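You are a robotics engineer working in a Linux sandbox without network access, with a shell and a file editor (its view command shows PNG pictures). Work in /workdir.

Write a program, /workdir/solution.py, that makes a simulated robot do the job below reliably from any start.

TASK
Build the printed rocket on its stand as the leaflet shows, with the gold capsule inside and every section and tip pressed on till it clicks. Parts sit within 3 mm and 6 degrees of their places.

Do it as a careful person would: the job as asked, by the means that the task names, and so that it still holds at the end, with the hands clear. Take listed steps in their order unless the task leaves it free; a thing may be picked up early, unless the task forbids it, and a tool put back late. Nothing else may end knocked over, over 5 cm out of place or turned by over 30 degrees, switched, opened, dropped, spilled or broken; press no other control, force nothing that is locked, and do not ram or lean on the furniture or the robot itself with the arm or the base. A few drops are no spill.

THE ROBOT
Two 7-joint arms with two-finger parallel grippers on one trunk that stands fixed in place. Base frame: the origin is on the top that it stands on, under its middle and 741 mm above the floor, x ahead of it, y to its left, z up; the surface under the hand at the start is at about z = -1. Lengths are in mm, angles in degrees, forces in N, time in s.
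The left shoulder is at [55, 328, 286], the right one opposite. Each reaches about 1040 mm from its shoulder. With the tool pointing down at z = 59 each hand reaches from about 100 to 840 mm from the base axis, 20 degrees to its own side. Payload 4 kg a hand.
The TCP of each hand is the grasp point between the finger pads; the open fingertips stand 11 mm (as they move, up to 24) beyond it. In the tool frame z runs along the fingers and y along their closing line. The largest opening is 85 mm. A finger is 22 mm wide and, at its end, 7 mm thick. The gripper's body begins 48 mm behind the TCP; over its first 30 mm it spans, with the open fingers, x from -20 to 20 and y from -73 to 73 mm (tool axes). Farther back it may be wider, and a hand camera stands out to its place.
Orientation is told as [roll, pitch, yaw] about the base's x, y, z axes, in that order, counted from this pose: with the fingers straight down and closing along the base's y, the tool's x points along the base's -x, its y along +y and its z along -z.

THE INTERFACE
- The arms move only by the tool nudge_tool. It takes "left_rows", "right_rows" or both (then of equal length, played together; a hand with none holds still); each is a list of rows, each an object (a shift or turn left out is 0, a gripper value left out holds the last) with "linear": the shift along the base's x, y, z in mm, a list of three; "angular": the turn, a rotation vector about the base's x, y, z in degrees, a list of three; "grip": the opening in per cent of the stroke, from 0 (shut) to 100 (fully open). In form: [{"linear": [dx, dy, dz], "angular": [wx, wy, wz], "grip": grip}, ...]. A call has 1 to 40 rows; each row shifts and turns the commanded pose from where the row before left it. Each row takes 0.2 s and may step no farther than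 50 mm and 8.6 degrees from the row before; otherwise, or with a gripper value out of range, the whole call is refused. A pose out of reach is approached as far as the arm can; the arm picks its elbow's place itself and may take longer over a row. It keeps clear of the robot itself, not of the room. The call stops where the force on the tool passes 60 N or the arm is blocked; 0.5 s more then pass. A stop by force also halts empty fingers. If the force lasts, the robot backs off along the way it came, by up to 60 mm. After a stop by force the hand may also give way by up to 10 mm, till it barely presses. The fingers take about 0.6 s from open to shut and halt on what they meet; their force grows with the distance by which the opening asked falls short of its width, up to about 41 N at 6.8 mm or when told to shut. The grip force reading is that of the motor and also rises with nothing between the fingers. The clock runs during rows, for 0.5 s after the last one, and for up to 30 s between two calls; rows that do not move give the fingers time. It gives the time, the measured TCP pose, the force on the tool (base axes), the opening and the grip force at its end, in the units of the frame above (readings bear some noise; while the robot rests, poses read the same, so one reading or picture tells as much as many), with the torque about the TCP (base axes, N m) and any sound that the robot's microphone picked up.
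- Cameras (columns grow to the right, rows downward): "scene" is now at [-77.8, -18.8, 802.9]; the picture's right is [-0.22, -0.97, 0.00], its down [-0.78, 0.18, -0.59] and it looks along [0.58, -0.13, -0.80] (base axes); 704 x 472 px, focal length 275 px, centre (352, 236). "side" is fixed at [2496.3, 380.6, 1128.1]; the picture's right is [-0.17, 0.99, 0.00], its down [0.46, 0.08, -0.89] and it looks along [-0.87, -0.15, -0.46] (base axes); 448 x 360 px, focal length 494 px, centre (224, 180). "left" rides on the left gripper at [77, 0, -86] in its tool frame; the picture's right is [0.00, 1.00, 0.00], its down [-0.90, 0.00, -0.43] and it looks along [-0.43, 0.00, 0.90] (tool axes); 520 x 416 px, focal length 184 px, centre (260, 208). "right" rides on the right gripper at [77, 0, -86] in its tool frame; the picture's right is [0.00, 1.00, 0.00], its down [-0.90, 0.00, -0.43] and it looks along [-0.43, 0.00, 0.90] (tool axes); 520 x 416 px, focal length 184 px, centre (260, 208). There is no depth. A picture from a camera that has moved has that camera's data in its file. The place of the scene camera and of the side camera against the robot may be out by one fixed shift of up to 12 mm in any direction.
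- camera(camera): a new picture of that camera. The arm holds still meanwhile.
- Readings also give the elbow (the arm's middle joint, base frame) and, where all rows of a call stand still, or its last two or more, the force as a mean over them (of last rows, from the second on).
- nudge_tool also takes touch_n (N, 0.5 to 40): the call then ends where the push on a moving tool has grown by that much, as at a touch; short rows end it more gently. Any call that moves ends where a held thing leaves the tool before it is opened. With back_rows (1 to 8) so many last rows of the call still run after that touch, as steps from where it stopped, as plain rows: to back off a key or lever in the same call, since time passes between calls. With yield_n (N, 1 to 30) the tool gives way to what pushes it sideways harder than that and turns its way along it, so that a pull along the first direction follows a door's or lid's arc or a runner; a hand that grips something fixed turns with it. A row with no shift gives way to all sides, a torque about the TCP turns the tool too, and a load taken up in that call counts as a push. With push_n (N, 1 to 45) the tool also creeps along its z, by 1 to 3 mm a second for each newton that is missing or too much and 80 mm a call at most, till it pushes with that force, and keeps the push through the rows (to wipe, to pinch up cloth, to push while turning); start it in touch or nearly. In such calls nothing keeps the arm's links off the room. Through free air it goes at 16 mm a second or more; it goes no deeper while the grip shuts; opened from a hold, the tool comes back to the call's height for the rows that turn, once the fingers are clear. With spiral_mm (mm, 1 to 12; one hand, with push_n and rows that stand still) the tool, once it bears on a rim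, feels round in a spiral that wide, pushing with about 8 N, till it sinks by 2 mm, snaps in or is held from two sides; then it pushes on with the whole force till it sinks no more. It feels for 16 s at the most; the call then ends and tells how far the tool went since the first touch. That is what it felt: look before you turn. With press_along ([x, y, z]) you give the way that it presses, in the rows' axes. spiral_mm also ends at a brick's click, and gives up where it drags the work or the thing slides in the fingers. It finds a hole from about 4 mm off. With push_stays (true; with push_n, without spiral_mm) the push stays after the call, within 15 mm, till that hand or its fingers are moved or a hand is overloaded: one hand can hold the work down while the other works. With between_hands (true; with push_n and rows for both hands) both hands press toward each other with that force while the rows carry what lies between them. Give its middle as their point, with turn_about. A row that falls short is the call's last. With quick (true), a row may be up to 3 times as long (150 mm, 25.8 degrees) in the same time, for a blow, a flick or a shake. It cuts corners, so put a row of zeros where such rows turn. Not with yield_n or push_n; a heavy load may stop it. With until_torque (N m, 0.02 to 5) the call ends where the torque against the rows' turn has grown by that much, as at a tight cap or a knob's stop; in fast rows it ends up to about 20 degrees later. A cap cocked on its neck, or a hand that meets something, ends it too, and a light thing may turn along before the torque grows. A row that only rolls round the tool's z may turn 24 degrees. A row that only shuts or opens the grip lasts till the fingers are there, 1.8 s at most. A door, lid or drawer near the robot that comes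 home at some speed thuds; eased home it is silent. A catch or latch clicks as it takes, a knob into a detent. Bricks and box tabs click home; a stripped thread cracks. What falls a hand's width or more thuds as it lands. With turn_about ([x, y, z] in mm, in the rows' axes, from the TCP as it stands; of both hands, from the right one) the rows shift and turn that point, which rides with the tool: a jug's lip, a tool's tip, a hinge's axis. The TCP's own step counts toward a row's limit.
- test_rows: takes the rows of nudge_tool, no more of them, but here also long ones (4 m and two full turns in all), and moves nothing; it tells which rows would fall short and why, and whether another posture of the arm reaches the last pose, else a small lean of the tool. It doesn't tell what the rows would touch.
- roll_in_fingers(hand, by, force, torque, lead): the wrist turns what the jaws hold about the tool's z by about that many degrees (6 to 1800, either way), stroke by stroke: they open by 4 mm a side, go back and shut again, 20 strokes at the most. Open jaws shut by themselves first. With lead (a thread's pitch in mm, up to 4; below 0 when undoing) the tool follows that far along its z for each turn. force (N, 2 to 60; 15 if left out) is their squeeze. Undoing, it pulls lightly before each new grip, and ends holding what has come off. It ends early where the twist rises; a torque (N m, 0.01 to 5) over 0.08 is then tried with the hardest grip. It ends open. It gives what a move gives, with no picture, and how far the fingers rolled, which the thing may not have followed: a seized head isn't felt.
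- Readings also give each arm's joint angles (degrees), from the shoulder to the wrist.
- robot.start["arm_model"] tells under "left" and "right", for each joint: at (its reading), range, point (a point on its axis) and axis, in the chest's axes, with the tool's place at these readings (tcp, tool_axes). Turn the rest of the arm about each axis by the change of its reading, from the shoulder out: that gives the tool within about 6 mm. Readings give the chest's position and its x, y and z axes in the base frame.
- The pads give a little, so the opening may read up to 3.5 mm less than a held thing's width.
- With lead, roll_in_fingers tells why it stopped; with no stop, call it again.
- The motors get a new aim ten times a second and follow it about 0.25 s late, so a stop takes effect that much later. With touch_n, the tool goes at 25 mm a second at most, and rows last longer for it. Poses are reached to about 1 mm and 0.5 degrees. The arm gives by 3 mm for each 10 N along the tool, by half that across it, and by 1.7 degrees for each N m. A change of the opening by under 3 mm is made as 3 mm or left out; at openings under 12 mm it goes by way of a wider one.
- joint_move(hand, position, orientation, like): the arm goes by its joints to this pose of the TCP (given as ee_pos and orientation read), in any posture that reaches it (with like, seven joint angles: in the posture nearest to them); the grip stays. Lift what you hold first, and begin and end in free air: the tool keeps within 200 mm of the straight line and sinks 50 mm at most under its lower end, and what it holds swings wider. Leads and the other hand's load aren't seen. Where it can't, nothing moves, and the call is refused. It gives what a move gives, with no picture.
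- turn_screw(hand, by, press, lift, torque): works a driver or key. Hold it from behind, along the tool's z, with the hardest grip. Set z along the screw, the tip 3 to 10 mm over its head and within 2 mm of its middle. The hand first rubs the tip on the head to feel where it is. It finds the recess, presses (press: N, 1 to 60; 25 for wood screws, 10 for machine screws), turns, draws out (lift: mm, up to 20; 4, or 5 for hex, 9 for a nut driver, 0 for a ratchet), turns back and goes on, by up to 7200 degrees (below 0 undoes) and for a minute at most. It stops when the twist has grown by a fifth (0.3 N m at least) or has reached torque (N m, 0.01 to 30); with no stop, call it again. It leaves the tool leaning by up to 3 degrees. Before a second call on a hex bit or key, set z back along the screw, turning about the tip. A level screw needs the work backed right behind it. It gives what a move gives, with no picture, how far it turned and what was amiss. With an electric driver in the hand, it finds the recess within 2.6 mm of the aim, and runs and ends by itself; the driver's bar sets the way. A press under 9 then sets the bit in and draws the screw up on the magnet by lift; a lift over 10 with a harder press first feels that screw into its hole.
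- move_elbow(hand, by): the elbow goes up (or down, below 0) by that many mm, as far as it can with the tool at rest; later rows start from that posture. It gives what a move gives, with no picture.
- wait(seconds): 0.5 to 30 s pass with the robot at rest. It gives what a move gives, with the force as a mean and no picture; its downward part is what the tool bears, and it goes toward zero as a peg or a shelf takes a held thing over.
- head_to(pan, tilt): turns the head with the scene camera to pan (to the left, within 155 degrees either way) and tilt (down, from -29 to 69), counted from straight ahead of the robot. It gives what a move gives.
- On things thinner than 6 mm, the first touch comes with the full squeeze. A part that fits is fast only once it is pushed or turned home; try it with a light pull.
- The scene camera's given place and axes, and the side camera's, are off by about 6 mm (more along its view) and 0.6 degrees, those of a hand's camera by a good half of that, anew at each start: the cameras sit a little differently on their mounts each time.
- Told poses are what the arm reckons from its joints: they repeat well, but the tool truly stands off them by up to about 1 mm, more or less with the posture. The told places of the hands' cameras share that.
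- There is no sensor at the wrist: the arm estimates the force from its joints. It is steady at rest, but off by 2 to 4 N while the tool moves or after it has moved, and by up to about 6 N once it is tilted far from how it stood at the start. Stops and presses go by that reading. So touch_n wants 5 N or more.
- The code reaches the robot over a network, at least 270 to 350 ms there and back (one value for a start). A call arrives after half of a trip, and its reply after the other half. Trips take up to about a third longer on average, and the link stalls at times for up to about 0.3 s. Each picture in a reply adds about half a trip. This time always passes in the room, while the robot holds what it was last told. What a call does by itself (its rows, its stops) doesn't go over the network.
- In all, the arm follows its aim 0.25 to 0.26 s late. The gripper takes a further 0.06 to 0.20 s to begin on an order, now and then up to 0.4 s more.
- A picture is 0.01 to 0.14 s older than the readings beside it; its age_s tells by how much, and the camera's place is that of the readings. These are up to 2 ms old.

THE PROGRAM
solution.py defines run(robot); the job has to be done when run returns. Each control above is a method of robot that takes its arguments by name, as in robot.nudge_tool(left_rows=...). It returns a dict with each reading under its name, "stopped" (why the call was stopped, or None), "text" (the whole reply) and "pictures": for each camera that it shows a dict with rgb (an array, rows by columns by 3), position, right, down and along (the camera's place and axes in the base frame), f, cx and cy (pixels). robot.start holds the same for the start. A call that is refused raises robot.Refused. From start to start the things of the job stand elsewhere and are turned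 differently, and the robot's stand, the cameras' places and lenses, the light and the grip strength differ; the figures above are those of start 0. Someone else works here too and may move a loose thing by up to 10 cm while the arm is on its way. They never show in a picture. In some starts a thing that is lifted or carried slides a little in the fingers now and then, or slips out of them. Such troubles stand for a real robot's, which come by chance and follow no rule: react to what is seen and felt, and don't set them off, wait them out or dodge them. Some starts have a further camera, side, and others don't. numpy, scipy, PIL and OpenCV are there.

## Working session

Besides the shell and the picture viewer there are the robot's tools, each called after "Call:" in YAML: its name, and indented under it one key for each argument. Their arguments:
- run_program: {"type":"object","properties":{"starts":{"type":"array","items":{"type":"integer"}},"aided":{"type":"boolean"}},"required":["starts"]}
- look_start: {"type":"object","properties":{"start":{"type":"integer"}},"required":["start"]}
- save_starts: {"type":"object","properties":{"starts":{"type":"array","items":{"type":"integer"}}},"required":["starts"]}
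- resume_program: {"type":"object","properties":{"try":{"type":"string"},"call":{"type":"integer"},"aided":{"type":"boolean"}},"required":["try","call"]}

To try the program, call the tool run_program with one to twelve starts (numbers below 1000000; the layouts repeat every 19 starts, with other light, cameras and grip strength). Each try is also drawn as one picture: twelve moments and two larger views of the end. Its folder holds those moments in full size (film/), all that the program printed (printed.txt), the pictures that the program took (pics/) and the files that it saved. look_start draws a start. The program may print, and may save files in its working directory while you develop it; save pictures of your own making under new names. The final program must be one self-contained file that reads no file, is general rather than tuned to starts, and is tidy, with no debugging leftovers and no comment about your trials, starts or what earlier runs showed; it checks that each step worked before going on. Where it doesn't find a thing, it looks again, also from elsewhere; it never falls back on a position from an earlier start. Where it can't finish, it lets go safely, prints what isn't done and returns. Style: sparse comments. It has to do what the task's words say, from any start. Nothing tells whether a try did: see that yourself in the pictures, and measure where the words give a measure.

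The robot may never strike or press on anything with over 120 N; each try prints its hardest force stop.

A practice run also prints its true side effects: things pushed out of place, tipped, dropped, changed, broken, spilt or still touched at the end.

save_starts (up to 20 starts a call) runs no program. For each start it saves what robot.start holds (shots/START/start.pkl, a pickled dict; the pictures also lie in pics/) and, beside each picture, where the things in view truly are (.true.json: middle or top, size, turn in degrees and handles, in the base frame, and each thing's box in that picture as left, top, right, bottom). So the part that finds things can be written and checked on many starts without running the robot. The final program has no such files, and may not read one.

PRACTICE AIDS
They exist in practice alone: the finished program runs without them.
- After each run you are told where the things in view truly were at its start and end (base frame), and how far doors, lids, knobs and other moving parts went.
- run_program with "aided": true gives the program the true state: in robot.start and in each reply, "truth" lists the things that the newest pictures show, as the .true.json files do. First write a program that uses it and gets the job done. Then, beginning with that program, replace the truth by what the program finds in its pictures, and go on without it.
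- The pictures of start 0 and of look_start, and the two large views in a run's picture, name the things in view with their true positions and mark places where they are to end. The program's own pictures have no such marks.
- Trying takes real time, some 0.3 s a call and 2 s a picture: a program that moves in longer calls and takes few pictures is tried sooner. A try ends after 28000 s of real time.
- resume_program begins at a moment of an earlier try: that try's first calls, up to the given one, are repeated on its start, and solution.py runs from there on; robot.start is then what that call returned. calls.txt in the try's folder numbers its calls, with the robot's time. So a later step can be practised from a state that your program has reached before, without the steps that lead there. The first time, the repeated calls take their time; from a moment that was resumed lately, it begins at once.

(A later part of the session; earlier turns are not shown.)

```bash
cd /workdir/dev/src; cat a_base.py b_shape.py c_parts.py d_fit.py
```

```text
"""Builds the model rocket on its stand. Lengths are in mm, angles in degrees, forces in N."""
import collections
import functools
import itertools
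import warnings

import cv2
import numpy as np
from scipy import ndimage
from scipy.sparse.csgraph import dijkstra
from scipy.spatial import ConvexHull, cKDTree
from scipy.spatial.transform import Rotation

warnings.filterwarnings("ignore", message="Gimbal lock")

X, Y, Z = np.eye(3)
HANDS = ("right", "left")
TOOL_DOWN = np.diag([-1.0, 1.0, -1.0])


class Failed(Exception):
    """A step that could not be done."""


def unit(v):
    v = np.asarray(v, float)
    return v / np.maximum(np.linalg.norm(v, axis=-1, keepdims=True), 1e-12)


def norm(v):
    return np.linalg.norm(v, axis=-1)


def lattice(*axes):
    return np.array(list(itertools.product(*axes)), float)


def wrap(angle, period=360.0):
    return (angle + period / 2) % period - period / 2


def rot(axis, degrees):
    x, y, z = axis
    k = np.array([[0, -z, y], [z, 0, -x], [-y, x, 0.0]])
    a = np.radians(degrees)[..., None, None]
    return np.eye(3) + np.sin(a) * k + (1 - np.cos(a)) * (k @ k)


def from_rotvec(v):
    return Rotation.from_rotvec(v, degrees=True).as_matrix()


def to_rotvec(R):
    return Rotation.from_matrix(R).as_rotvec(degrees=True)


def angle_between(a, b):
    return np.degrees(np.arccos(np.clip(np.sum(unit(a) * unit(b), -1), -1, 1)))


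def heading(v):
    return np.degrees(np.arctan2(v[1], v[0]))


def pose(p=(0, 0, 0), R=np.eye(3)):
    T = np.eye(4)
    T[:3, :3], T[:3, 3] = R, p
    return T


def inv(T):
    return pose(-T[:3, :3].T @ T[:3, 3], T[:3, :3].T)


def apply(T, points):
    return np.asarray(points, float) @ T[:3, :3].T + T[:3, 3]


def shifted(T, d):
    return pose(T[:3, 3] + d, T[:3, :3])


def turned(axis, degrees):
    return pose(R=rot(axis, degrees))


# ---------------------------------------------------------------- shapes

def box(x, y, z):
    return [(a, b, c) for a in x for b in y for c in z]


def segment(a, b, spacing=1.5):
    a, b = np.array(a, float), np.array(b, float)
    n = max(2, int(norm(b - a) / spacing + 0.37))
    t = np.linspace(0, 1, 2 * n + 1)[1::2, None]
    return a + t * (b - a), np.tile(unit(b - a), (n, 1))


def ring(r, z, x=0.0, y=0.0):
    a = np.linspace(0, 2 * np.pi, int(np.clip(3 * r + 0.37, 20, 120)), endpoint=False)
    c, s = np.cos(a), np.sin(a)
    return np.stack([x + r * c, y + r * s, z + 0 * a], 1), np.stack([-s, c, 0 * a], 1)


class Shape:
    """A union of lathed bodies (x, y, [(radius, height), ...]) and convex blocks, with further drawn edges."""

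    def __init__(self, lathes=(), blocks=(), marks=()):
        self.lathes = [(np.array([x, y, 0.0]), np.array(p, float)) for x, y, p in lathes]
        self.hulls = [ConvexHull(np.array(b, float)) for b in blocks]
        edges, self.pieces, self.flanks = list(marks), [h.points for h in self.hulls], []
        for c, p in self.lathes:
            way = unit(np.diff(np.vstack([(0, p[0, 1]), p, (0, p[-1, 1])]), axis=0))
            edges += [ring(r, z, *c[:2]) for (r, z), a, b in zip(p, way, way[1:]) if a @ b < 0.9 and r > 2]
            steps = [i + 1 for i in range(len(p) - 1) if p[i, 1] == p[i + 1, 1]]
            for part in np.split(p, steps):
                self.pieces.append(np.vstack([ring(1, 0)[0] * r + c + z * Z for r, z in part]))
                self.pieces[-1] = np.vstack([self.pieces[-1]] + [ring(r, z, *c[:2])[0] for r, z in part if r > 8])
                for a, b in zip(part, part[1:]):
                    if b[1] - a[1] > 1.6:
                        q, t = segment((a[0], 0, a[1]), (b[0], 0, b[1]))
                        self.flanks.append(np.column_stack([np.tile(c[:2], (len(q), 1)), q[:, ::2], t[:, 0] / t[:, 2]]))
        for h in self.hulls:
            for i, (tri, near) in enumerate(zip(h.simplices, h.neighbors)):
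                edges += [segment(*h.points[np.delete(tri, k)]) for k, j in enumerate(near)
                          if j > i and h.equations[i, :3] @ h.equations[j, :3] < 0.95]
        self.points, self.tangents = (np.vstack(e) for e in zip(*edges))
        self.planes = [np.unique(h.equations.round(5), axis=0) for h in self.hulls]
        self.corners = np.vstack(self.pieces)
        self.low, self.high = self.corners.min(0), self.corners.max(0)
        self.middle, self.radius = (self.low + self.high) / 2, norm(self.high - self.low) / 2

    def edges(self, eye):
        """Edge points and their tangents, with the outline of the round flanks as seen from eye."""
        points, tangents = [self.points], [self.tangents]
        if self.flanks:
            x, y, r, z, slope = np.vstack(self.flanks).T
            c = (r + slope * (eye[2] - z)) / np.maximum(np.hypot(eye[0] - x, eye[1] - y), 1e-6)
            for side in (1, -1):
                a = np.arctan2(eye[1] - y, eye[0] - x) + side * np.arccos(np.clip(c, -1, 1))
                points.append(np.stack([x + r * np.cos(a), y + r * np.sin(a), z], 1)[abs(c) < 1])
                tangents.append(unit(np.stack([slope * np.cos(a), slope * np.sin(a), 1 + 0 * a], 1))[abs(c) < 1])
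        return np.vstack(points), np.vstack(tangents)

    def inside(self, q, depth):
        hit = np.zeros(len(q), bool)
        for c, p in self.lathes:
            r = np.minimum(*(np.interp(q[:, 2] + d, p[:, 1], p[:, 0], 0, 0) for d in (depth, -depth)))
            hit |= np.hypot(q[:, 0] - c[0], q[:, 1] - c[1]) < r - depth
        for e in self.planes:
            hit |= (q @ e[:, :3].T + e[:, 3]).max(1) < -depth
        return hit

    def hides(self, points, eye, depth=0.25):
        way = unit(eye - points)
        with np.errstate(divide="ignore", invalid="ignore"):
            t = np.sort([(self.low + min(depth, 0) - points) / way, (self.high - min(depth, 0) - points) / way], 0)
        a, b = np.maximum(np.nanmax(t[0], 1), 0.8), np.minimum(np.nanmin(t[1], 1), norm(eye - points))
        hidden = a < b
        t = a[hidden, None] + (b - a)[hidden, None] * np.linspace(0, 1, 28) ** 1.6
        q = points[hidden, None] + way[hidden, None] * t[..., None]
        hidden[hidden] = self.inside(q.reshape(-1, 3), depth).reshape(t.shape).any(1)
        return hidden


def section(height, radius=22, peg=11, peg_height=8, bevel=0.7, marks=()):
    top = height + peg_height
    return Shape([(0, 0, [(radius - bevel, 0), (radius, bevel), (radius, height - bevel), (radius - bevel, height),
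                          (peg, height), (peg, top - 1.2), (peg - 1.2, top)])],
                 marks=[ring(peg + 1, 0), *marks])


def cone(shank, height, radii, hole):
    return Shape([(0, 0, [(radii[0], 0), *zip(radii, np.linspace(shank, height, len(radii)))])], marks=[ring(hole, 0)])


def slot_edges():
    path = np.array([(21.9, 0, 6), (21.9, 2.3, 6), (21.9, 2.3, 50), (17.8, 2.3, 50), (17.8, 4.3, 50), (13.2, 4.3, 50),
                     (13.2, 0, 50)])
    paths = [path * (1, side, 1) @ rot(Z, turn).T for turn in (0, 90, 180, 270) for side in (1, -1)]
    return [segment(a, b, 1.2) for p in paths for a, b in zip(p, p[1:])]


PIN = 38.5 / 2 ** 0.5
SHAPES = {
    "stand": Shape([(0, 0, [(62, 1), (62, 9.8), (60, 12), (18, 12), (18, 20.9), (16.9, 22)]),
                    *[(k, k, [(9, 12), (9, 21), (8, 22), (5, 22), (5, 37), (4, 38)]) for k in (PIN, -PIN)]],
                   [box((-8, 8), (-8, 8), (22, 34.4)) + box((-6.4, 6.4), (-6.4, 6.4), (36,))]),
    "tail": section(50, bevel=0.01, marks=slot_edges()),
    "fin": Shape(blocks=[box((0, 4), (-4, 4), (0, 43.5)),
                         box((4, 46.5), (-2, 2), (0, 20)) + box((4, 20.5), (-2, 2), (43.5,))]),
    "collar": section(13),
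    "booster": section(62, 11, 6, 7, 0.4),
    "tip": cone(7, 27.3, [11, 10.85, 10.3, 9.1, 7.1, 4.4, 0.8], 7),
    "tank": section(36),
    "band": section(13),
    "cabin": section(26, marks=[ring(7.7, 34)]),
    "capsule": Shape([(0, 0, [(6.35, 0), (7.15, 0.8), (7.15, 19), (3.8, 24)])]),
    "nose": cone(14, 55.7, [22, 21.7, 20.1, 17.2, 13.2, 7.8, 1.2], 12),
}
COLOURS = {"stand": "dark", "nose": "red", "fin": "red", "tank": "blue", "booster": "orange", "tip": "green",
           "band": "yellow", "capsule": "gold", "collar": "dark", "tail": "white", "cabin": "white"}
COUNTS = {**dict.fromkeys(COLOURS, 1), "fin": 4, "booster": 2, "tip": 2}
RESTS = {**{kind: [rot(Y, tilt) for tilt in (0, 90, 180)] for kind in COLOURS},
         "stand": [np.eye(3)], "capsule": [np.eye(3), rot(Y, 90)], "tip": [rot(Y, 114), np.eye(3)],
         "nose": [rot(Y, 92), np.eye(3)], "fin": [np.eye(3), rot(Y, -90), *(rot(Y, 2.7) @ rot(X, a) for a in (90, -90))]}
# Per part: the top of the flank that can be held, and how much of that flank has to stay free to seat it.
FLANKS = {"tail": (50, 26), "collar": (13, 1.5), "tank": (36, 10), "band": (13, 1.5), "cabin": (26, 4),
          "booster": (62, 48), "capsule": (19, 10), "tip": (13, 0), "nose": (22, 1.5), "fin": (43.5, 17)}
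RACK_HEIGHT = 4.2
RACK = Shape(blocks=[box((-5, 53), (-21, 21), (-4, 0.5)), box((7, 44), (-7, 7), (0, 10))])
SLOPE = rot(Y, -60) @ X
LEAFLET = Shape(blocks=[box((-8, 215), (-222, 222), (0,)) + box((152, 165), (-222, 222), (272,))])
MOUNT_SPREAD = [4, 4, 6, 0.4, 0.4, 0.4]
GAMMA = 2.2
CONTRAST = np.array([[0.3, 0.5, 0.2], [0.8, -0.8, 0], [0.35, 0.35, -0.7]])


def fingertip(opening):
    """How far the fingertips stand beyond the TCP."""
    return np.sqrt(57.15 ** 2 - (opening / 2 - 5.4) ** 2) - 32.5


@functools.lru_cache(None)
def gripper(opening):
    end, blocks = fingertip(opening), [box((-38, 38), (-38, 38), (-130, -75)) + box((-18, 18), (-30, 30), (-48,))]
    for side in (1, -1):
        pad, back, outer, knuckle = side * (opening / 2 + np.array([0, 7, 13, 27]))
        blocks += [box((-11, 11), (pad, back), (end - 38, end)) + box((-9, 9), (outer,), (end - 38, end - 6)),
                   box((-14, 14), (pad + 3 * side, knuckle), (end - 50, end - 38))
                   + box((-20, 20), (8 * side, 68 * side), (-85, -75))]
    return Shape(blocks=blocks)


# ---------------------------------------------------------------- fitting shapes to pictures

class Body:
    """A shape at a pose, in the base frame or, while a hand holds it, in that tool's frame."""

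    def __init__(self, kind, T, hand=None):
        self.kind, self.T, self.hand = kind, T, hand
        self.shape = SHAPES[kind] if isinstance(kind, str) else kind
        self.score = self.seen = self.gain = self.quality = 0.0

    @property
    def p(self):
        return self.T[:3, 3]

    @property
    def axis(self):
        return self.T[:3, 2]

    def moved(self, T):
        return Body(self.kind, T, self.hand)


class View:
    def __init__(self, hand, picture, tool, opening):
        self.hand, self.tool, self.opening = hand, tool, round(opening)
        self.f, self.centre = picture["f"], np.array([picture["cx"], picture["cy"]]) - 0.5
        self.rgb = np.ascontiguousarray(picture["rgb"], np.uint8)
        self.size = np.array(self.rgb.shape[1::-1])
        self.drift, self.held = np.zeros(3), []

    def pixels(self, q):
        return self.centre + self.f * q[..., :2] / np.maximum(q[..., 2:], 1e-3)

    def colours(self):
        """Which pixels have each colour, judged against the table around them."""
        hsv = cv2.cvtColor(cv2.GaussianBlur(np.float32(self.rgb / 255), (0, 0), 0.7), cv2.COLOR_RGB2HSV)
        hue, sat, val = wrap(hsv[..., 0] - 120) + 120, hsv[..., 1], hsv[..., 2]
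        wood = (hue > 10) & (hue < 62) & (sat > 0.2) & (sat < 0.66) & (val > 0.45)
        table = np.where(wood[..., None], hsv, np.median(hsv[wood], 0) if wood.any() else (0, 0.4, 0.8))[2::4, 2::4]
        table_sat, table_val = (cv2.resize(cv2.medianBlur(np.uint8(255 * table[..., k]), 25), self.size) / 255 for k in (1, 2))
        vivid = sat > table_sat + 0.12
        return {"red": (hue > -25) & (hue < 14) & (sat > 0.46), "orange": (hue > 13) & (hue < 34) & vivid,
                "gold": (hue > 26) & (hue < 52) & vivid, "yellow": (hue > 30) & (hue < 60) & vivid,
                "green": (hue > 80) & (hue < 175) & (sat > 0.28), "blue": (hue > 190) & (hue < 250) & (sat > 0.26),
                "white": (sat < table_sat - 0.08) & (val > 0.55 * table_val),
                "dark": (sat < 0.33) & (val < np.where(sat < 0.15, 0.7, 0.55) * table_val), "wood": wood}

    def light(self):
        return np.float32(self.rgb / 255) ** GAMMA

    def sample(self, uv):
        uv = uv.astype(np.float32)
        return np.maximum(cv2.remap(self.light, uv[..., 0], uv[..., 1], cv2.INTER_CUBIC, borderMode=cv2.BORDER_REPLICATE), 0)


class Sight:
    """The hand cameras' true mounts and the parts' common scale, and the fits that use and refine them."""

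    def __init__(self, mounts):
        self.mounts, self.scale = dict(mounts), 1.0

    def camera(self, view):
        return shifted(view.tool @ self.mounts[view.hand], view.drift)

    def project(self, view, points):
        return view.pixels(apply(inv(self.camera(view)), points))

    def size_of(self, body):
        return self.scale if isinstance(body.kind, str) else 1.0

    def to_camera(self, view, body):
        """The matrix that takes the shape's own points into the camera's frame."""
        M = inv(self.mounts[view.hand] if body.hand else self.camera(view)) @ body.T
        M[:3, :3] *= self.size_of(body)
        return M

    def mask(self, view, bodies, zoom=1, origin=(0, 0), size=None):
        image = np.zeros((view.size if size is None else size)[::-1] * zoom, np.uint8)
        for body in bodies:
            M = self.to_camera(view, body)
            for piece in body.shape.pieces:
                q = apply(M, piece)
                if (q[:, 2] > 5).all():
                    uv = (view.pixels(q) - origin + 0.5) * zoom - 0.5
                    cv2.fillConvexPoly(image, cv2.convexHull(np.int32(np.clip(uv, -2e4, 2e4) * 16)), 1, shift=4)
        return image

    def visible_edges(self, view, body, others):
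        """Visible edge points (shape frame), their picture normals and which of them lie on the outline."""
        M = self.to_camera(view, body)
        eye = np.linalg.inv(M)[:3, 3]
        points, tangents = body.shape.edges(eye)
        q = apply(M, points)
        uv = view.pixels(q)
        along = view.pixels(q + tangents @ M[:3, :3].T * 0.1) - uv
        keep = (q[:, 2] > 10) & (uv > 4).all(1) & (uv < view.size - 5).all(1) & (norm(along) > 0.02 * view.f / q[:, 2])
        keep[keep] = ~body.shape.hides(points[keep], eye)
        for other in others:
            if other is not body and keep.any() and other.hand in (None, view.hand):
                N = self.to_camera(view, other)
                a, b = apply(M, body.shape.middle), apply(N, other.shape.middle)
                if norm(unit(a) - unit(b)) < 1.3 * (body.shape.radius / norm(a) + other.shape.radius / norm(b)):
                    N = np.linalg.inv(N)
                    exact = other.hand == body.hand and isinstance(other.kind, str)
                    keep[keep] = ~other.shape.hides(apply(N, q[keep]), N[:3, 3], 0.25 if exact else -1.2)
        points, uv, normals = points[keep], uv[keep], unit(along[keep]) @ np.array([[0, 1], [-1, 0]])
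        if len(points) < 3:
            return points[:0], normals[:0], np.zeros(0, bool)
        origin = np.floor(uv.min(0)) - 3
        mask = self.mask(view, [body], 4, origin, np.int32(uv.max(0) - origin + 4))
        plus, minus = (mask[tuple(np.int32((uv + d * normals - origin + 0.5) * 4).T[::-1])] for d in (0.6, -0.6))
        normals[plus > minus] *= -1
        outline = plus != minus
        pairs = cKDTree(uv).query_pairs(3.0, output_type="ndarray")
        i, j = np.vstack([pairs, pairs[:, ::-1]]).T
        gap = abs(np.sum((uv[j] - uv[i]) * normals[i], 1))
        crowded = np.zeros(len(uv), bool)
        crowded[i[(abs(np.sum(normals[i] * normals[j], 1)) > 0.9) & (gap < 2.2) & outline[j]]] = True
        keep = outline | ~crowded
        return points[keep], normals[keep], outline[keep]

    def match(self, view, body, edges, reach):
        """Finds each edge in the picture along its normal; gives the pixels found and their weights."""
        points, normals, outline = edges
        uv = view.pixels(apply(self.to_camera(view, body), points))
        steps = np.arange(-reach - 1.5, reach + 1.6, 0.5)
        line = uv[:, None] + steps[:, None] * normals[:, None]
        side = (normals @ np.array([[0, 1], [-1, 0]]))[:, None]
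        profile = sum(view.sample(line + k * side) for k in (-0.9, 0, 0.9)) / 3
        strength, shown = (norm(ndimage.gaussian_filter1d((p[:, 2:] - p[:, :-2]) @ CONTRAST.T, 0.8, axis=1))
                           for p in (255 * profile, 255 * profile ** (1 / GAMMA)))
        a, b, c = strength[:, :-2], strength[:, 1:-1], strength[:, 2:]
        at = steps[2:-2] + 0.25 * np.clip((a - c) / np.minimum(a - 2 * b + c, -1e-6), -1, 1)
        peaks = np.where((b >= a) & (b > c), shown[:, 1:-1], 0)
        rows, best = np.arange(len(uv)), np.argmax(peaks * np.exp(-0.5 * (at / (0.8 * reach)) ** 2), 1)
        peak = peaks[rows, best]
        weight = peak ** 2 / (peak ** 2 + 9.0 ** 2) * np.where(outline, 1.0, 0.5)
        return uv + at[rows, best, None] * normals, weight

    def fit(self, pairs, slack, others=(), reaches=(5, 3, 2, 1.5, 1.5), camera=None, scale=0.0, drift=0):
        """Moves bodies onto their edges in the (view, body) pairs.

        slack gives the prior spread of each free body, or tuple of bodies that move as one: three shifts and three turns.
        camera (six spreads), scale and drift free the mount, the parts' scale and each view's own place.
        """
        views = list(dict.fromkeys(v for v, _ in pairs))
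        slack = {key if isinstance(key, tuple) else (key,): spread for key, spread in slack.items()}
        spreads = {**slack, **{v: np.ones(3) * drift for v in views if drift}, "scale": [scale], "swell": [0.08]}
        if camera is not None:
            spreads["camera"] = camera
        ends = np.cumsum([len(s) for s in spreads.values()])
        slot = {key: slice(e - len(s), e) for (key, s), e in zip(spreads.items(), ends)}
        prior = 1 / np.maximum(np.concatenate(list(spreads.values())), 1e-5) ** 2
        total = np.zeros(len(prior))
        for reach in reaches:
            found = []
            for view, body in pairs:
                edges = self.visible_edges(view, body, [*others, Body(gripper(view.opening), np.eye(4), view.hand)])
                if len(edges[0]):
                    found.append((view, body, edges, *self.match(view, body, edges, reach)))
            for _ in range(3):
                H, g, tally = np.diag(prior), -prior * total, {b: np.array([0, 1e-9]) for _, b in pairs}
                for view, body, (points, normals, outline), seen, weight in found:
                    M = self.to_camera(view, body)
                    q = apply(M, points)
                    miss = np.sum((seen - view.pixels(q)) * normals, 1) - total[slot["swell"]] * outline
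                    pull = view.f / q[:, 2:] * np.column_stack([normals, -np.sum(normals * q[:, :2], 1) / q[:, 2]])
                    C = (self.mounts[view.hand] if body.hand else self.camera(view))[:3, :3]
                    J = np.zeros((len(q), len(prior)))
                    for group in slack:
                        if body in group:
                            lever = q - self.to_camera(view, group[0])[:3, 3]
                            J[:, slot[group]] = np.hstack([pull @ C.T, np.radians(np.cross(lever, pull) @ C.T)])
                    if camera is not None:
                        J[:, slot["camera"]] = -np.hstack([pull, np.radians(np.cross(q, pull))])
                    if drift and not body.hand:
                        J[:, slot[view]] = -pull @ C.T
                    if isinstance(body.kind, str):
                        J[:, slot["scale"]] = np.sum((q - M[:3, 3]) * pull, 1, keepdims=True) / self.scale
                    J[:, slot["swell"]] = outline[:, None]
                    w = weight / (1 + (miss / (0.3 * reach)) ** 2) ** 2
                    H += J.T @ (J * w[:, None]) / 0.6
                    g += J.T @ (w * miss) / 0.6
                    tally[body] += np.sum(weight * np.exp(-0.5 * (miss / 0.6) ** 2)), np.sum(np.where(outline, 1, 0.5))
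                step = np.linalg.solve(H, g)
                total += step
                for key, s in slot.items():
                    if isinstance(key, tuple):
                        move = pose(key[0].p + step[s][:3], from_rotvec(step[s][3:])) @ pose(-key[0].p)
                        for body in key:
                            body.T = move @ body.T
                    elif isinstance(key, View):
                        key.drift = key.drift + step[s]
                    elif key == "camera":
                        hand = views[0].hand
                        self.mounts[hand] = self.mounts[hand] @ pose(step[s][:3], from_rotvec(step[s][3:]))
                    elif key == "scale":
                        self.scale += step[s][0]
        for body, (good, count) in tally.items():
            body.score, body.seen = good / count, count
        self.swell, self.cov, self.slot, self.found = total[slot["swell"]][0], np.linalg.inv(H), slot, found
```

```bash
cd /workdir/dev/src; cat e_arm.py f_space.py g_rig.py
```

```text
# ---------------------------------------------------------------- kinematics

class Arm:
    """One arm's kinematics, taken back to all joints at zero from the robot's own model of it."""

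    SWIVELS = np.arange(-75.0, 76, 15)

    def __init__(self, model, chest):
        points = np.vstack([model["point"], model["tcp"]]) + chest
        axes, tool = unit(model["axis"]), np.array(model["tool_axes"]).T
        for i in range(6, -1, -1):
            R = rot(axes[i], -model["at"][i])
            points[i + 1:] = points[i] + (points[i + 1:] - points[i]) @ R.T
            axes[i + 1:], tool = axes[i + 1:] @ R.T, R @ tool
        self.points, self.axes, self.zero = points, np.round(axes), np.round(tool)
        self.limits = np.array(model["range"])
        self.shoulder = np.array([*points[0, :2], points[1, 2]])
        self.lengths = np.diff(points[1::2, 2])

    def chain(self, q):
        """The joints' places followed by the TCP, the joints' axes and the tool's axes."""
        R = np.broadcast_to(np.eye(3), q.shape[:-1] + (3, 3))
        points, axes = [np.broadcast_to(self.points[0], q.shape[:-1] + (3,))], []
        for i in range(7):
            R = R @ rot(self.axes[i], q[..., i])
            axes.append(R @ self.axes[i])
            points.append(points[-1] + R @ (self.points[i + 1] - self.points[i]))
        return np.stack(points, -2), np.stack(axes, -2), R @ self.zero

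    def tool(self, q):
        points, _, R = self.chain(q)
        return pose(points[7], R)

    def postures(self, T):
        """Joint angles near those that reach T, for several places of the elbow and all four branches."""
        upper, lower, wrist = self.lengths
        v = T[:3, 3] - wrist * T[:3, 2] - self.shoulder
        d, n = norm(v), unit(v)
        if not upper - lower < d < upper + lower:
            return np.zeros((0, 7))
        bend = np.arccos((d * d - upper ** 2 - lower ** 2) / (2 * upper * lower))
        a = (d * d + upper ** 2 - lower ** 2) / (2 * d)
        elbow = a * n + np.sqrt(upper ** 2 - a * a) * rot(n, self.SWIVELS) @ unit(Z - n * n[2])
        z = elbow / upper
        x = ((v - elbow) / lower - np.cos(bend) * z) / np.sin(bend)
        first = np.stack([x, np.cross(z, x), z], -1)
        last = np.swapaxes(first @ rot(Y, np.degrees(bend)), 1, 2) @ T[:3, :3] @ self.zero.T

        def angles(M, s):
            return np.stack([np.arctan2(s * M[:, 1, 2], s * M[:, 0, 2]), s * np.arccos(np.clip(M[:, 2, 2], -1, 1)),
                             np.arctan2(s * M[:, 2, 1], -s * M[:, 2, 0])], 1)

        q = [np.hstack([angles(first, s), np.full((len(z), 1), bend), angles(last, t)]) for s in (1, -1) for t in (1, -1)]
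        return np.degrees(np.vstack(q)) * self.axes.sum(1)

    def solve(self, q, T):
        """The posture next to q that reaches T, or None."""
        for _ in range(20):
            points, axes, R = self.chain(q)
            miss = np.concatenate([T[:3, 3] - points[7], 5 * to_rotvec(T[:3, :3] @ R.T)])
            if norm(miss) < 0.05:
                return q
            J = np.hstack([np.radians(np.cross(axes, points[7] - points[:7])), 5 * axes]).T
            step = J.T @ np.linalg.solve(J @ J.T + 0.02 * np.eye(6), miss)
            q = q + step / max(1, abs(step).max() / 12)
        return None

    def margin(self, q):
        """Degrees left before a joint's limit, or before the elbow comes too near straight."""
        return np.minimum(np.minimum(q - self.limits[:, 0], self.limits[:, 1] - q).min(-1), q[..., 3] - 14)


# ---------------------------------------------------------------- free space

def disc(x, y, r, z=0.0):
    return ring(1, 0)[0] * r + (x, y, z)


def surface(blocks, spacing):
    points = []
    for block in blocks:
        hull = ConvexHull(block)
        for corners in hull.points[hull.simplices]:
            n = int(norm(corners - np.roll(corners, 1, 0)).max() / spacing) + 1
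            points += [corners] + [np.array([(i, j, n - i - j) for i in range(n + 1) for j in range(n + 1 - i)]) @ corners / n]
    points = np.vstack(points)
    return points[np.unique(np.round(points / (0.7 * spacing)), axis=0, return_index=True)[1]]


@functools.lru_cache(None)
def hand_points(opening):
    """Points on the fingers and on the rest of the hand, with its camera, in the tool frame."""
    palm, pad, link, other_pad, other_link = gripper(opening).pieces
    rest = [palm, link, other_link, box((38, 96), (-22, 22), (-125, -70)), box((-57, -38), (-25, 25), (-118, -72)),
            box((0, 92), (-47, 47), (-178, -132))]
    return np.vstack([pad, other_pad, surface([pad, other_pad], 5)]), np.vstack([*rest, surface(rest, 16)])


@functools.lru_cache(None)
def skins(shape):
    return [np.vstack([piece, surface([piece], max(3, shape.radius / 25))]) for piece in shape.pieces]


class Space:
    """Heights of what stands on the table, widened by four margins, inside an outline that keeps off the walls.

    Shelves may hang over the side of the table that lies beyond the line wall_side (a direction and a distance).
    """

    CORNER, SIZE, MARGINS, CEILING = np.array([-300, -800]), 1600, (1, 2, 7, 18), 718

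    def __init__(self, floor, solids, outline, wall_side):
        self.floor, self.maps, terraces = floor, np.full((4, self.SIZE, self.SIZE), floor, np.float32), []
        for solid in solids:
            z, cells = solid[:, 2], np.int32((solid[:, :2] - self.CORNER)[:, ::-1] * 16)
            levels = np.linspace(z.min(), z.max(), int(np.clip(np.ptp(z) / 5, 1, 14)) + 1)
            terraces += [(top, cv2.convexHull(cells[z >= low])) for low, top in zip(levels, levels[1:]) if top > floor]
        for top, hull in sorted(terraces, key=lambda t: t[0]):
            for heights, margin in zip(self.maps, self.MARGINS):
                cv2.fillConvexPoly(heights, hull, float(top), shift=4)
                cv2.polylines(heights, [hull], True, float(top), 2 * margin - 1, shift=4)
        self.outline, self.wall_side = ConvexHull(outline[:, :2]).equations, wall_side

    def height(self, points, level):
        i = np.clip(np.rint(points[..., :2] - self.CORNER).astype(int), 0, self.SIZE - 1)
        return self.maps[level, i[..., 0], i[..., 1]]

    def above(self, points, level):
        return (points[..., 2] - self.height(points, level)).min(-1)

    def headroom(self, points):
        """Height to spare for travel, which passes over any loose part wherever it may have been put."""
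        return np.minimum(self.above(points, 3) - 10, points[..., 2].min(-1) - self.floor - 84)

    def within(self, points):
        overhead = np.maximum(self.CEILING - points[..., 2], self.wall_side[1] - points @ self.wall_side[0])
        return np.minimum(-(points[..., :2] @ self.outline[:, :2].T + self.outline[:, 2]).max(-1), overhead).min(-1)


# ---------------------------------------------------------------- moving the robot

def tool_axes(yaw, lean=0.0):
    """Fingers down, closing level; a lean above zero points them toward the camera's side and raises it."""
    return rot(Z, yaw) @ rot(Y, lean) @ TOOL_DOWN


def spine(arm, q):
    """Points along the middle of the upper arm (7), the forearm (7) and the wrist and hand (6)."""
    p = arm.chain(q)[0]
    return np.concatenate([np.linspace(p[..., a, :], p[..., b, :], n, axis=-2)[..., skip:, :]
                           for a, b, n, skip in ((1, 3, 9, 2), (3, 5, 8, 1), (5, 7, 7, 1))], -2)


class Rig:
    """The robot's controls, with collision-checked travel."""

    SPOKES = unit([(x, y, z) for x in (-1, 0, 1) for y in (-1, 0, 1) for z in (-1, 0) if x or y or z] + [Z])

    def __init__(self, robot):
        self.robot, self.last = robot, robot.start
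        chest = np.array(robot.start["chest position"])
        self.arms = {h: Arm(robot.start["arm_model"][h], chest) for h in HANDS}
        self.mounts = {}
        for h in HANDS:
            model = robot.start["arm_model"][h]
            tool = pose(model["tcp"] + chest, from_rotvec(to_rotvec(np.array(model["tool_axes"]).T)))
            self.mounts[h] = inv(tool) @ self.camera_pose(robot.start["pictures"][h])
        self.random = np.random.default_rng(0)
        self.snapped, self.parked, self.holding = False, {}, None
        self.aims = {h: self.tool(h) for h in HANDS}

    @staticmethod
    def camera_pose(picture):
        return pose(picture["position"], from_rotvec(to_rotvec(np.array([picture[k] for k in ("right", "down", "along")]).T)))

    def joints(self, hand):
        return np.array(self.last[hand + "_joint angles"])

    def tool(self, hand):
        turn = Rotation.from_euler("xyz", self.last[hand + "_orientation"], degrees=True)
        return pose(self.last[hand + "_ee_pos"], turn.as_matrix() @ TOOL_DOWN)

    def opening(self, hand):
        return float(np.clip(self.last[hand + "_opening"], 0, 85))

    def force(self, hand):
        return np.array(self.last.get(hand + "_mean force", self.last[hand + "_contact_force"]))

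    def view(self, hand, picture):
        return View(hand, picture, self.camera_pose(picture) @ inv(self.mounts[hand]), self.opening(hand))

    def look(self, hand):
        return self.view(hand, self.robot.camera(camera=hand)["pictures"][hand])

    def note(self, hand, reply, aim):
        """Takes in a move's reply; gives why the move was cut short, or None."""
        self.last = reply
        stopped = reply["stopped"] or next((line for line in reply["text"].split("\n") if line.startswith("stopped")), None)
        self.aims[hand] = self.tool(hand) if stopped else aim
        self.snapped |= any(word in str(reply.get("heard", "")) for word in ("snap", "click"))
        if self.holding and self.opening(self.holding[0]) < 0.5 * self.holding[1]:
            self.holding = None
            raise Failed("it slipped out of the fingers")
        return stopped

    def line(self, hand, T, step=30.0, settle=0, ease=0, **options):
        """A straight move to the tool pose T; ease sets a slow start and settle adds rows of rest."""
        start = self.aims[hand]
        shift, turn = T[:3, 3] - start[:3, 3], to_rotvec(T[:3, :3] @ start[:3, :3].T)
        n = int(np.clip(np.ceil((1 + ease) * max(norm(shift) / step, norm(turn) / 7)), 1, 40 - settle))
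        rows = [{"linear": (shift * k).tolist(), "angular": (turn * k).tolist()}
                for k in np.diff(np.linspace(0, 1, n + 1) ** (1 + ease))]
        return self.note(hand, self.robot.nudge_tool(**{hand + "_rows": rows + [{}] * settle}, **options), T)

    def shift(self, hand, by, step=30.0, **options):
        return self.line(hand, shifted(self.aims[hand], by), step, **options)

    def grip(self, hand, opening):
        rows = [{"grip": min(100.0, opening / 0.85)}]
        self.note(hand, self.robot.nudge_tool(**{hand + "_rows": rows}), self.aims[hand])

    def give(self, hand):
        """The matrix that takes a force on the tool to the distance by which the arm yields."""
        points, axes, R = self.arms[hand].chain(self.joints(hand))
        levers = np.cross(axes, points[7] - points[:7])
        return R @ np.diag([0.15, 0.15, 0.3]) @ R.T + 5e-7 * levers.T @ levers

    def lower(self, hand, T, step=2.0, touch=6):
        """Goes gently down to the tool pose T; gives the height by which it falls short."""
        self.line(hand, T, step, settle=1, touch_n=touch)
        return self.tool(hand)[2, 3] - T[2, 3]

    def push(self, hand, most, unloaded):
        """Pushes straight down, harder and harder till it clicks, making up for the arm's give."""
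        goal = self.tool(hand)
        for force in np.linspace(0, most, int(most / 6.5) + 2)[1:]:
            now, aim = self.tool(hand), self.aims[hand]
            shift = 0.7 * (goal - now)[:3, 3] * (1, 1, 0) - self.give(hand) @ (force * Z + unloaded - self.force(hand))
            if self.snapped or self.line(hand, pose(aim[:3, 3] + shift, (goal @ inv(now) @ aim)[:3, :3]), 3, settle=3):
                break
        self.unload(hand)

    def unload(self, hand):
        if norm((self.tool(hand) - self.aims[hand])[:3, 3]) > 1.3:
            self.line(hand, self.tool(hand), 6, settle=1)

    def other_spine(self, hand, parked):
        other = HANDS[hand == "right"]
        return spine(self.arms[other], self.parked[other] if parked and other in self.parked else self.joints(other))

    def arm_clearance(self, hand, q, space, parked=True):
        """Room left (mm) between the arm in postures q and the table's things, the walls and the robot itself."""
        arm = self.arms[hand]
        line = spine(arm, q)
        skin = (line[:, :17, None] + 52 * self.SPOKES).reshape(len(q), -1, 3)
        own = np.concatenate([line[:, :5], np.broadcast_to(np.linspace(arm.shoulder * (1, 1, 0), arm.shoulder, 5), (len(q), 5, 3))], 1)
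        return np.min([space.above(skin, 3) - 8, space.within(skin),
                       norm(line[:, :, None] - self.other_spine(hand, parked)).min((1, 2)) - 160,
                       norm(line[:, 15:, None] - own[:, None]).min((1, 2)) - 135], 0)

    def posture(self, hand, T, space, lift=0.0, leeway=0):
        """The cost of the best way to hold the tool at T and to raise it by lift, and that raised posture."""
        arm, top = self.arms[hand], shifted(T, lift * Z)
        q, raised = arm.postures(T), arm.postures(top)
        if not len(q) or not len(raised):
            return np.inf, None
        margin = np.minimum(arm.margin(q), arm.margin(raised))
        now = self.joints(hand)
        keep = (margin > 5 - 2 * leeway) & (abs(q - raised).max(1) < 75) & (q[:, 1] * now[1] > 0) & ((now[1] > 0) | (q[:, 2] * now[2] >= 0))
        if not keep.any():
            return np.inf, None
        q, margin = q[keep], margin[keep]
        room = np.minimum(self.arm_clearance(hand, q, space), self.arm_clearance(hand, raised[keep], space))
        cost = (np.maximum(0, 25 - margin) + 0.1 * abs(np.tile(arm.SWIVELS, 4))[keep] + 0.06 * abs(q[:, 4])
                + 0.6 * np.maximum(0, 18 - abs(q[:, 5])) + 0.25 * np.maximum(0, 25 - room) + 1e3 * (room < -5 - 10 * leeway)
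                + 0.04 * abs(q - now).max(1) + 0.04 * abs(q - now)[:, 2])
        for i in np.argsort(cost)[:3]:
            low = arm.solve(q[i], T) if cost[i] < 1e3 else None
            high = None if low is None else arm.solve(low, top)
            if high is not None:
                both = np.array([low, high])
                if arm.margin(both).min() > 6 - 2 * leeway and self.arm_clearance(hand, both, space).min() > -10 * leeway:
                    return cost[i], high
        return np.inf, None

    def clearance(self, hand, q, space, load):
        points, _, R = self.arms[hand].chain(q)
        skin = points[:, 7:] + load @ np.swapaxes(R, 1, 2)
        return np.min([self.arm_clearance(hand, q, space, False), space.headroom(skin), space.within(skin[:, ::3]),
                       10 * (self.arms[hand].margin(q) - 3)], 0)

    def route(self, hand, goal, space, load):
        """Postures that lead to goal along free straight lines in joint space."""
        arm, start = self.arms[hand], self.joints(hand)
        nodes, checked = [start, goal], {}
        least = np.minimum(self.clearance(hand, np.array(nodes), space, load) - 2, 0)

        def free(i, j):
            if (i, j) not in checked:
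                q = np.linspace(nodes[i], nodes[j], int(norm(nodes[i] - nodes[j]) / 3) + 2)
                allowed = np.linspace(*(least[k] if k < 2 else 0 for k in (i, j)), len(q))
                checked[i, j] = checked[j, i] = all((self.clearance(hand, q[s], space, load) >= allowed[s]).all()
                                                    for s in (slice(None, None, 5), slice(None)))
            return checked[i, j]

        for spread in (0, 0, 10, 20, 30, 45):
            while True:
                cost = norm(np.array(nodes)[:, None] - nodes) + 25
                for edge in (e for e in checked if not checked[e]):
                    cost[edge] = np.inf
                before = dijkstra(cost, indices=1, return_predecessors=True)[1]
                if before[0] < 0:
                    break
                path = [0]
                while path[-1] != 1:
                    path.append(before[path[-1]])
                if all(free(i, j) for i, j in zip(path, path[1:])):
                    return [nodes[i] for i in path[1:]]
            for t, rise, pull in itertools.product((0, 0.3, 0.5, 0.7, 1), (0, 40, 80, 150), (0, 0.25)):
                q = start + t * (goal - start) + self.random.normal(0, spread, 7)
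                T = arm.tool(q)
                q = arm.solve(q, shifted(T, rise * Z + pull * ((350, 0, 0) - T[:3, 3]) * (1, 1, 0)))
                if q is not None and min(norm(nodes - q)) > 1 and self.clearance(hand, q[None], space, load)[0] > 0:
                    nodes.append(q)
        raise Failed(f"no free way for the {hand} arm")

    def swing(self, hand, q):
        """One straight line in joint space, in pieces short enough for the robot to keep to it."""
        start, T = self.joints(hand), self.arms[hand].tool(q)
        track = self.arms[hand].chain(np.linspace(start, q, 12))[0][:, 7]
        size, sink = abs(q - start).max(), track[[0, -1], 2].min() - track[:, 2].min()
        if size < 95 and sink < 30 and norm(track - np.linspace(track[0], track[-1], 12)).max() < 130:
            angles = Rotation.from_matrix(T[:3, :3] @ TOOL_DOWN.T).as_euler("xyz", degrees=True)
            try:
                stopped = self.note(hand, self.robot.joint_move(hand=hand, position=T[:3, 3].tolist(),
                                                                orientation=angles.tolist(), like=q.tolist()), T)
            except self.robot.Refused:
                stopped = self.line(hand, T) if size < 10 else False
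            if stopped:
                raise Failed(stopped)
            if stopped is None:
                return
        self.swing(hand, (start + q) / 2)
        self.swing(hand, q)

    def travel(self, hand, goal, space, held=()):
        load = np.vstack([*hand_points(round(self.opening(hand))), *held])
        for q in self.route(hand, goal, space, load):
            self.swing(hand, q)

    def duck(self, hand):
        """Draws a high elbow straight in toward the middle, from under whatever juts out of a wall."""
        arm, q, highest = self.arms[hand], self.joints(hand), Space.CEILING - 55
        T, elbow = arm.tool(q), arm.chain(q)[0][3]
        if elbow[2] > highest + 3:
            options = np.vstack([arm.postures(shifted(T, d)) for d in lattice(range(-40, 81, 20), range(-60, 61, 20), [0])])
            e = arm.chain(options)[0][:, 3]
            bad = (e[:, 2] > highest) | (abs(e[:, 1]) > abs(elbow[1])) | (options[:, 1] * q[1] < 0) | (arm.margin(options) < 5)
            cost = abs(e[:, 0] - elbow[0]) + 0.5 * abs(options - q).max(1) + 1e3 * bad
            if cost.min() < 100:
                self.swing(hand, options[cost.argmin()])
```

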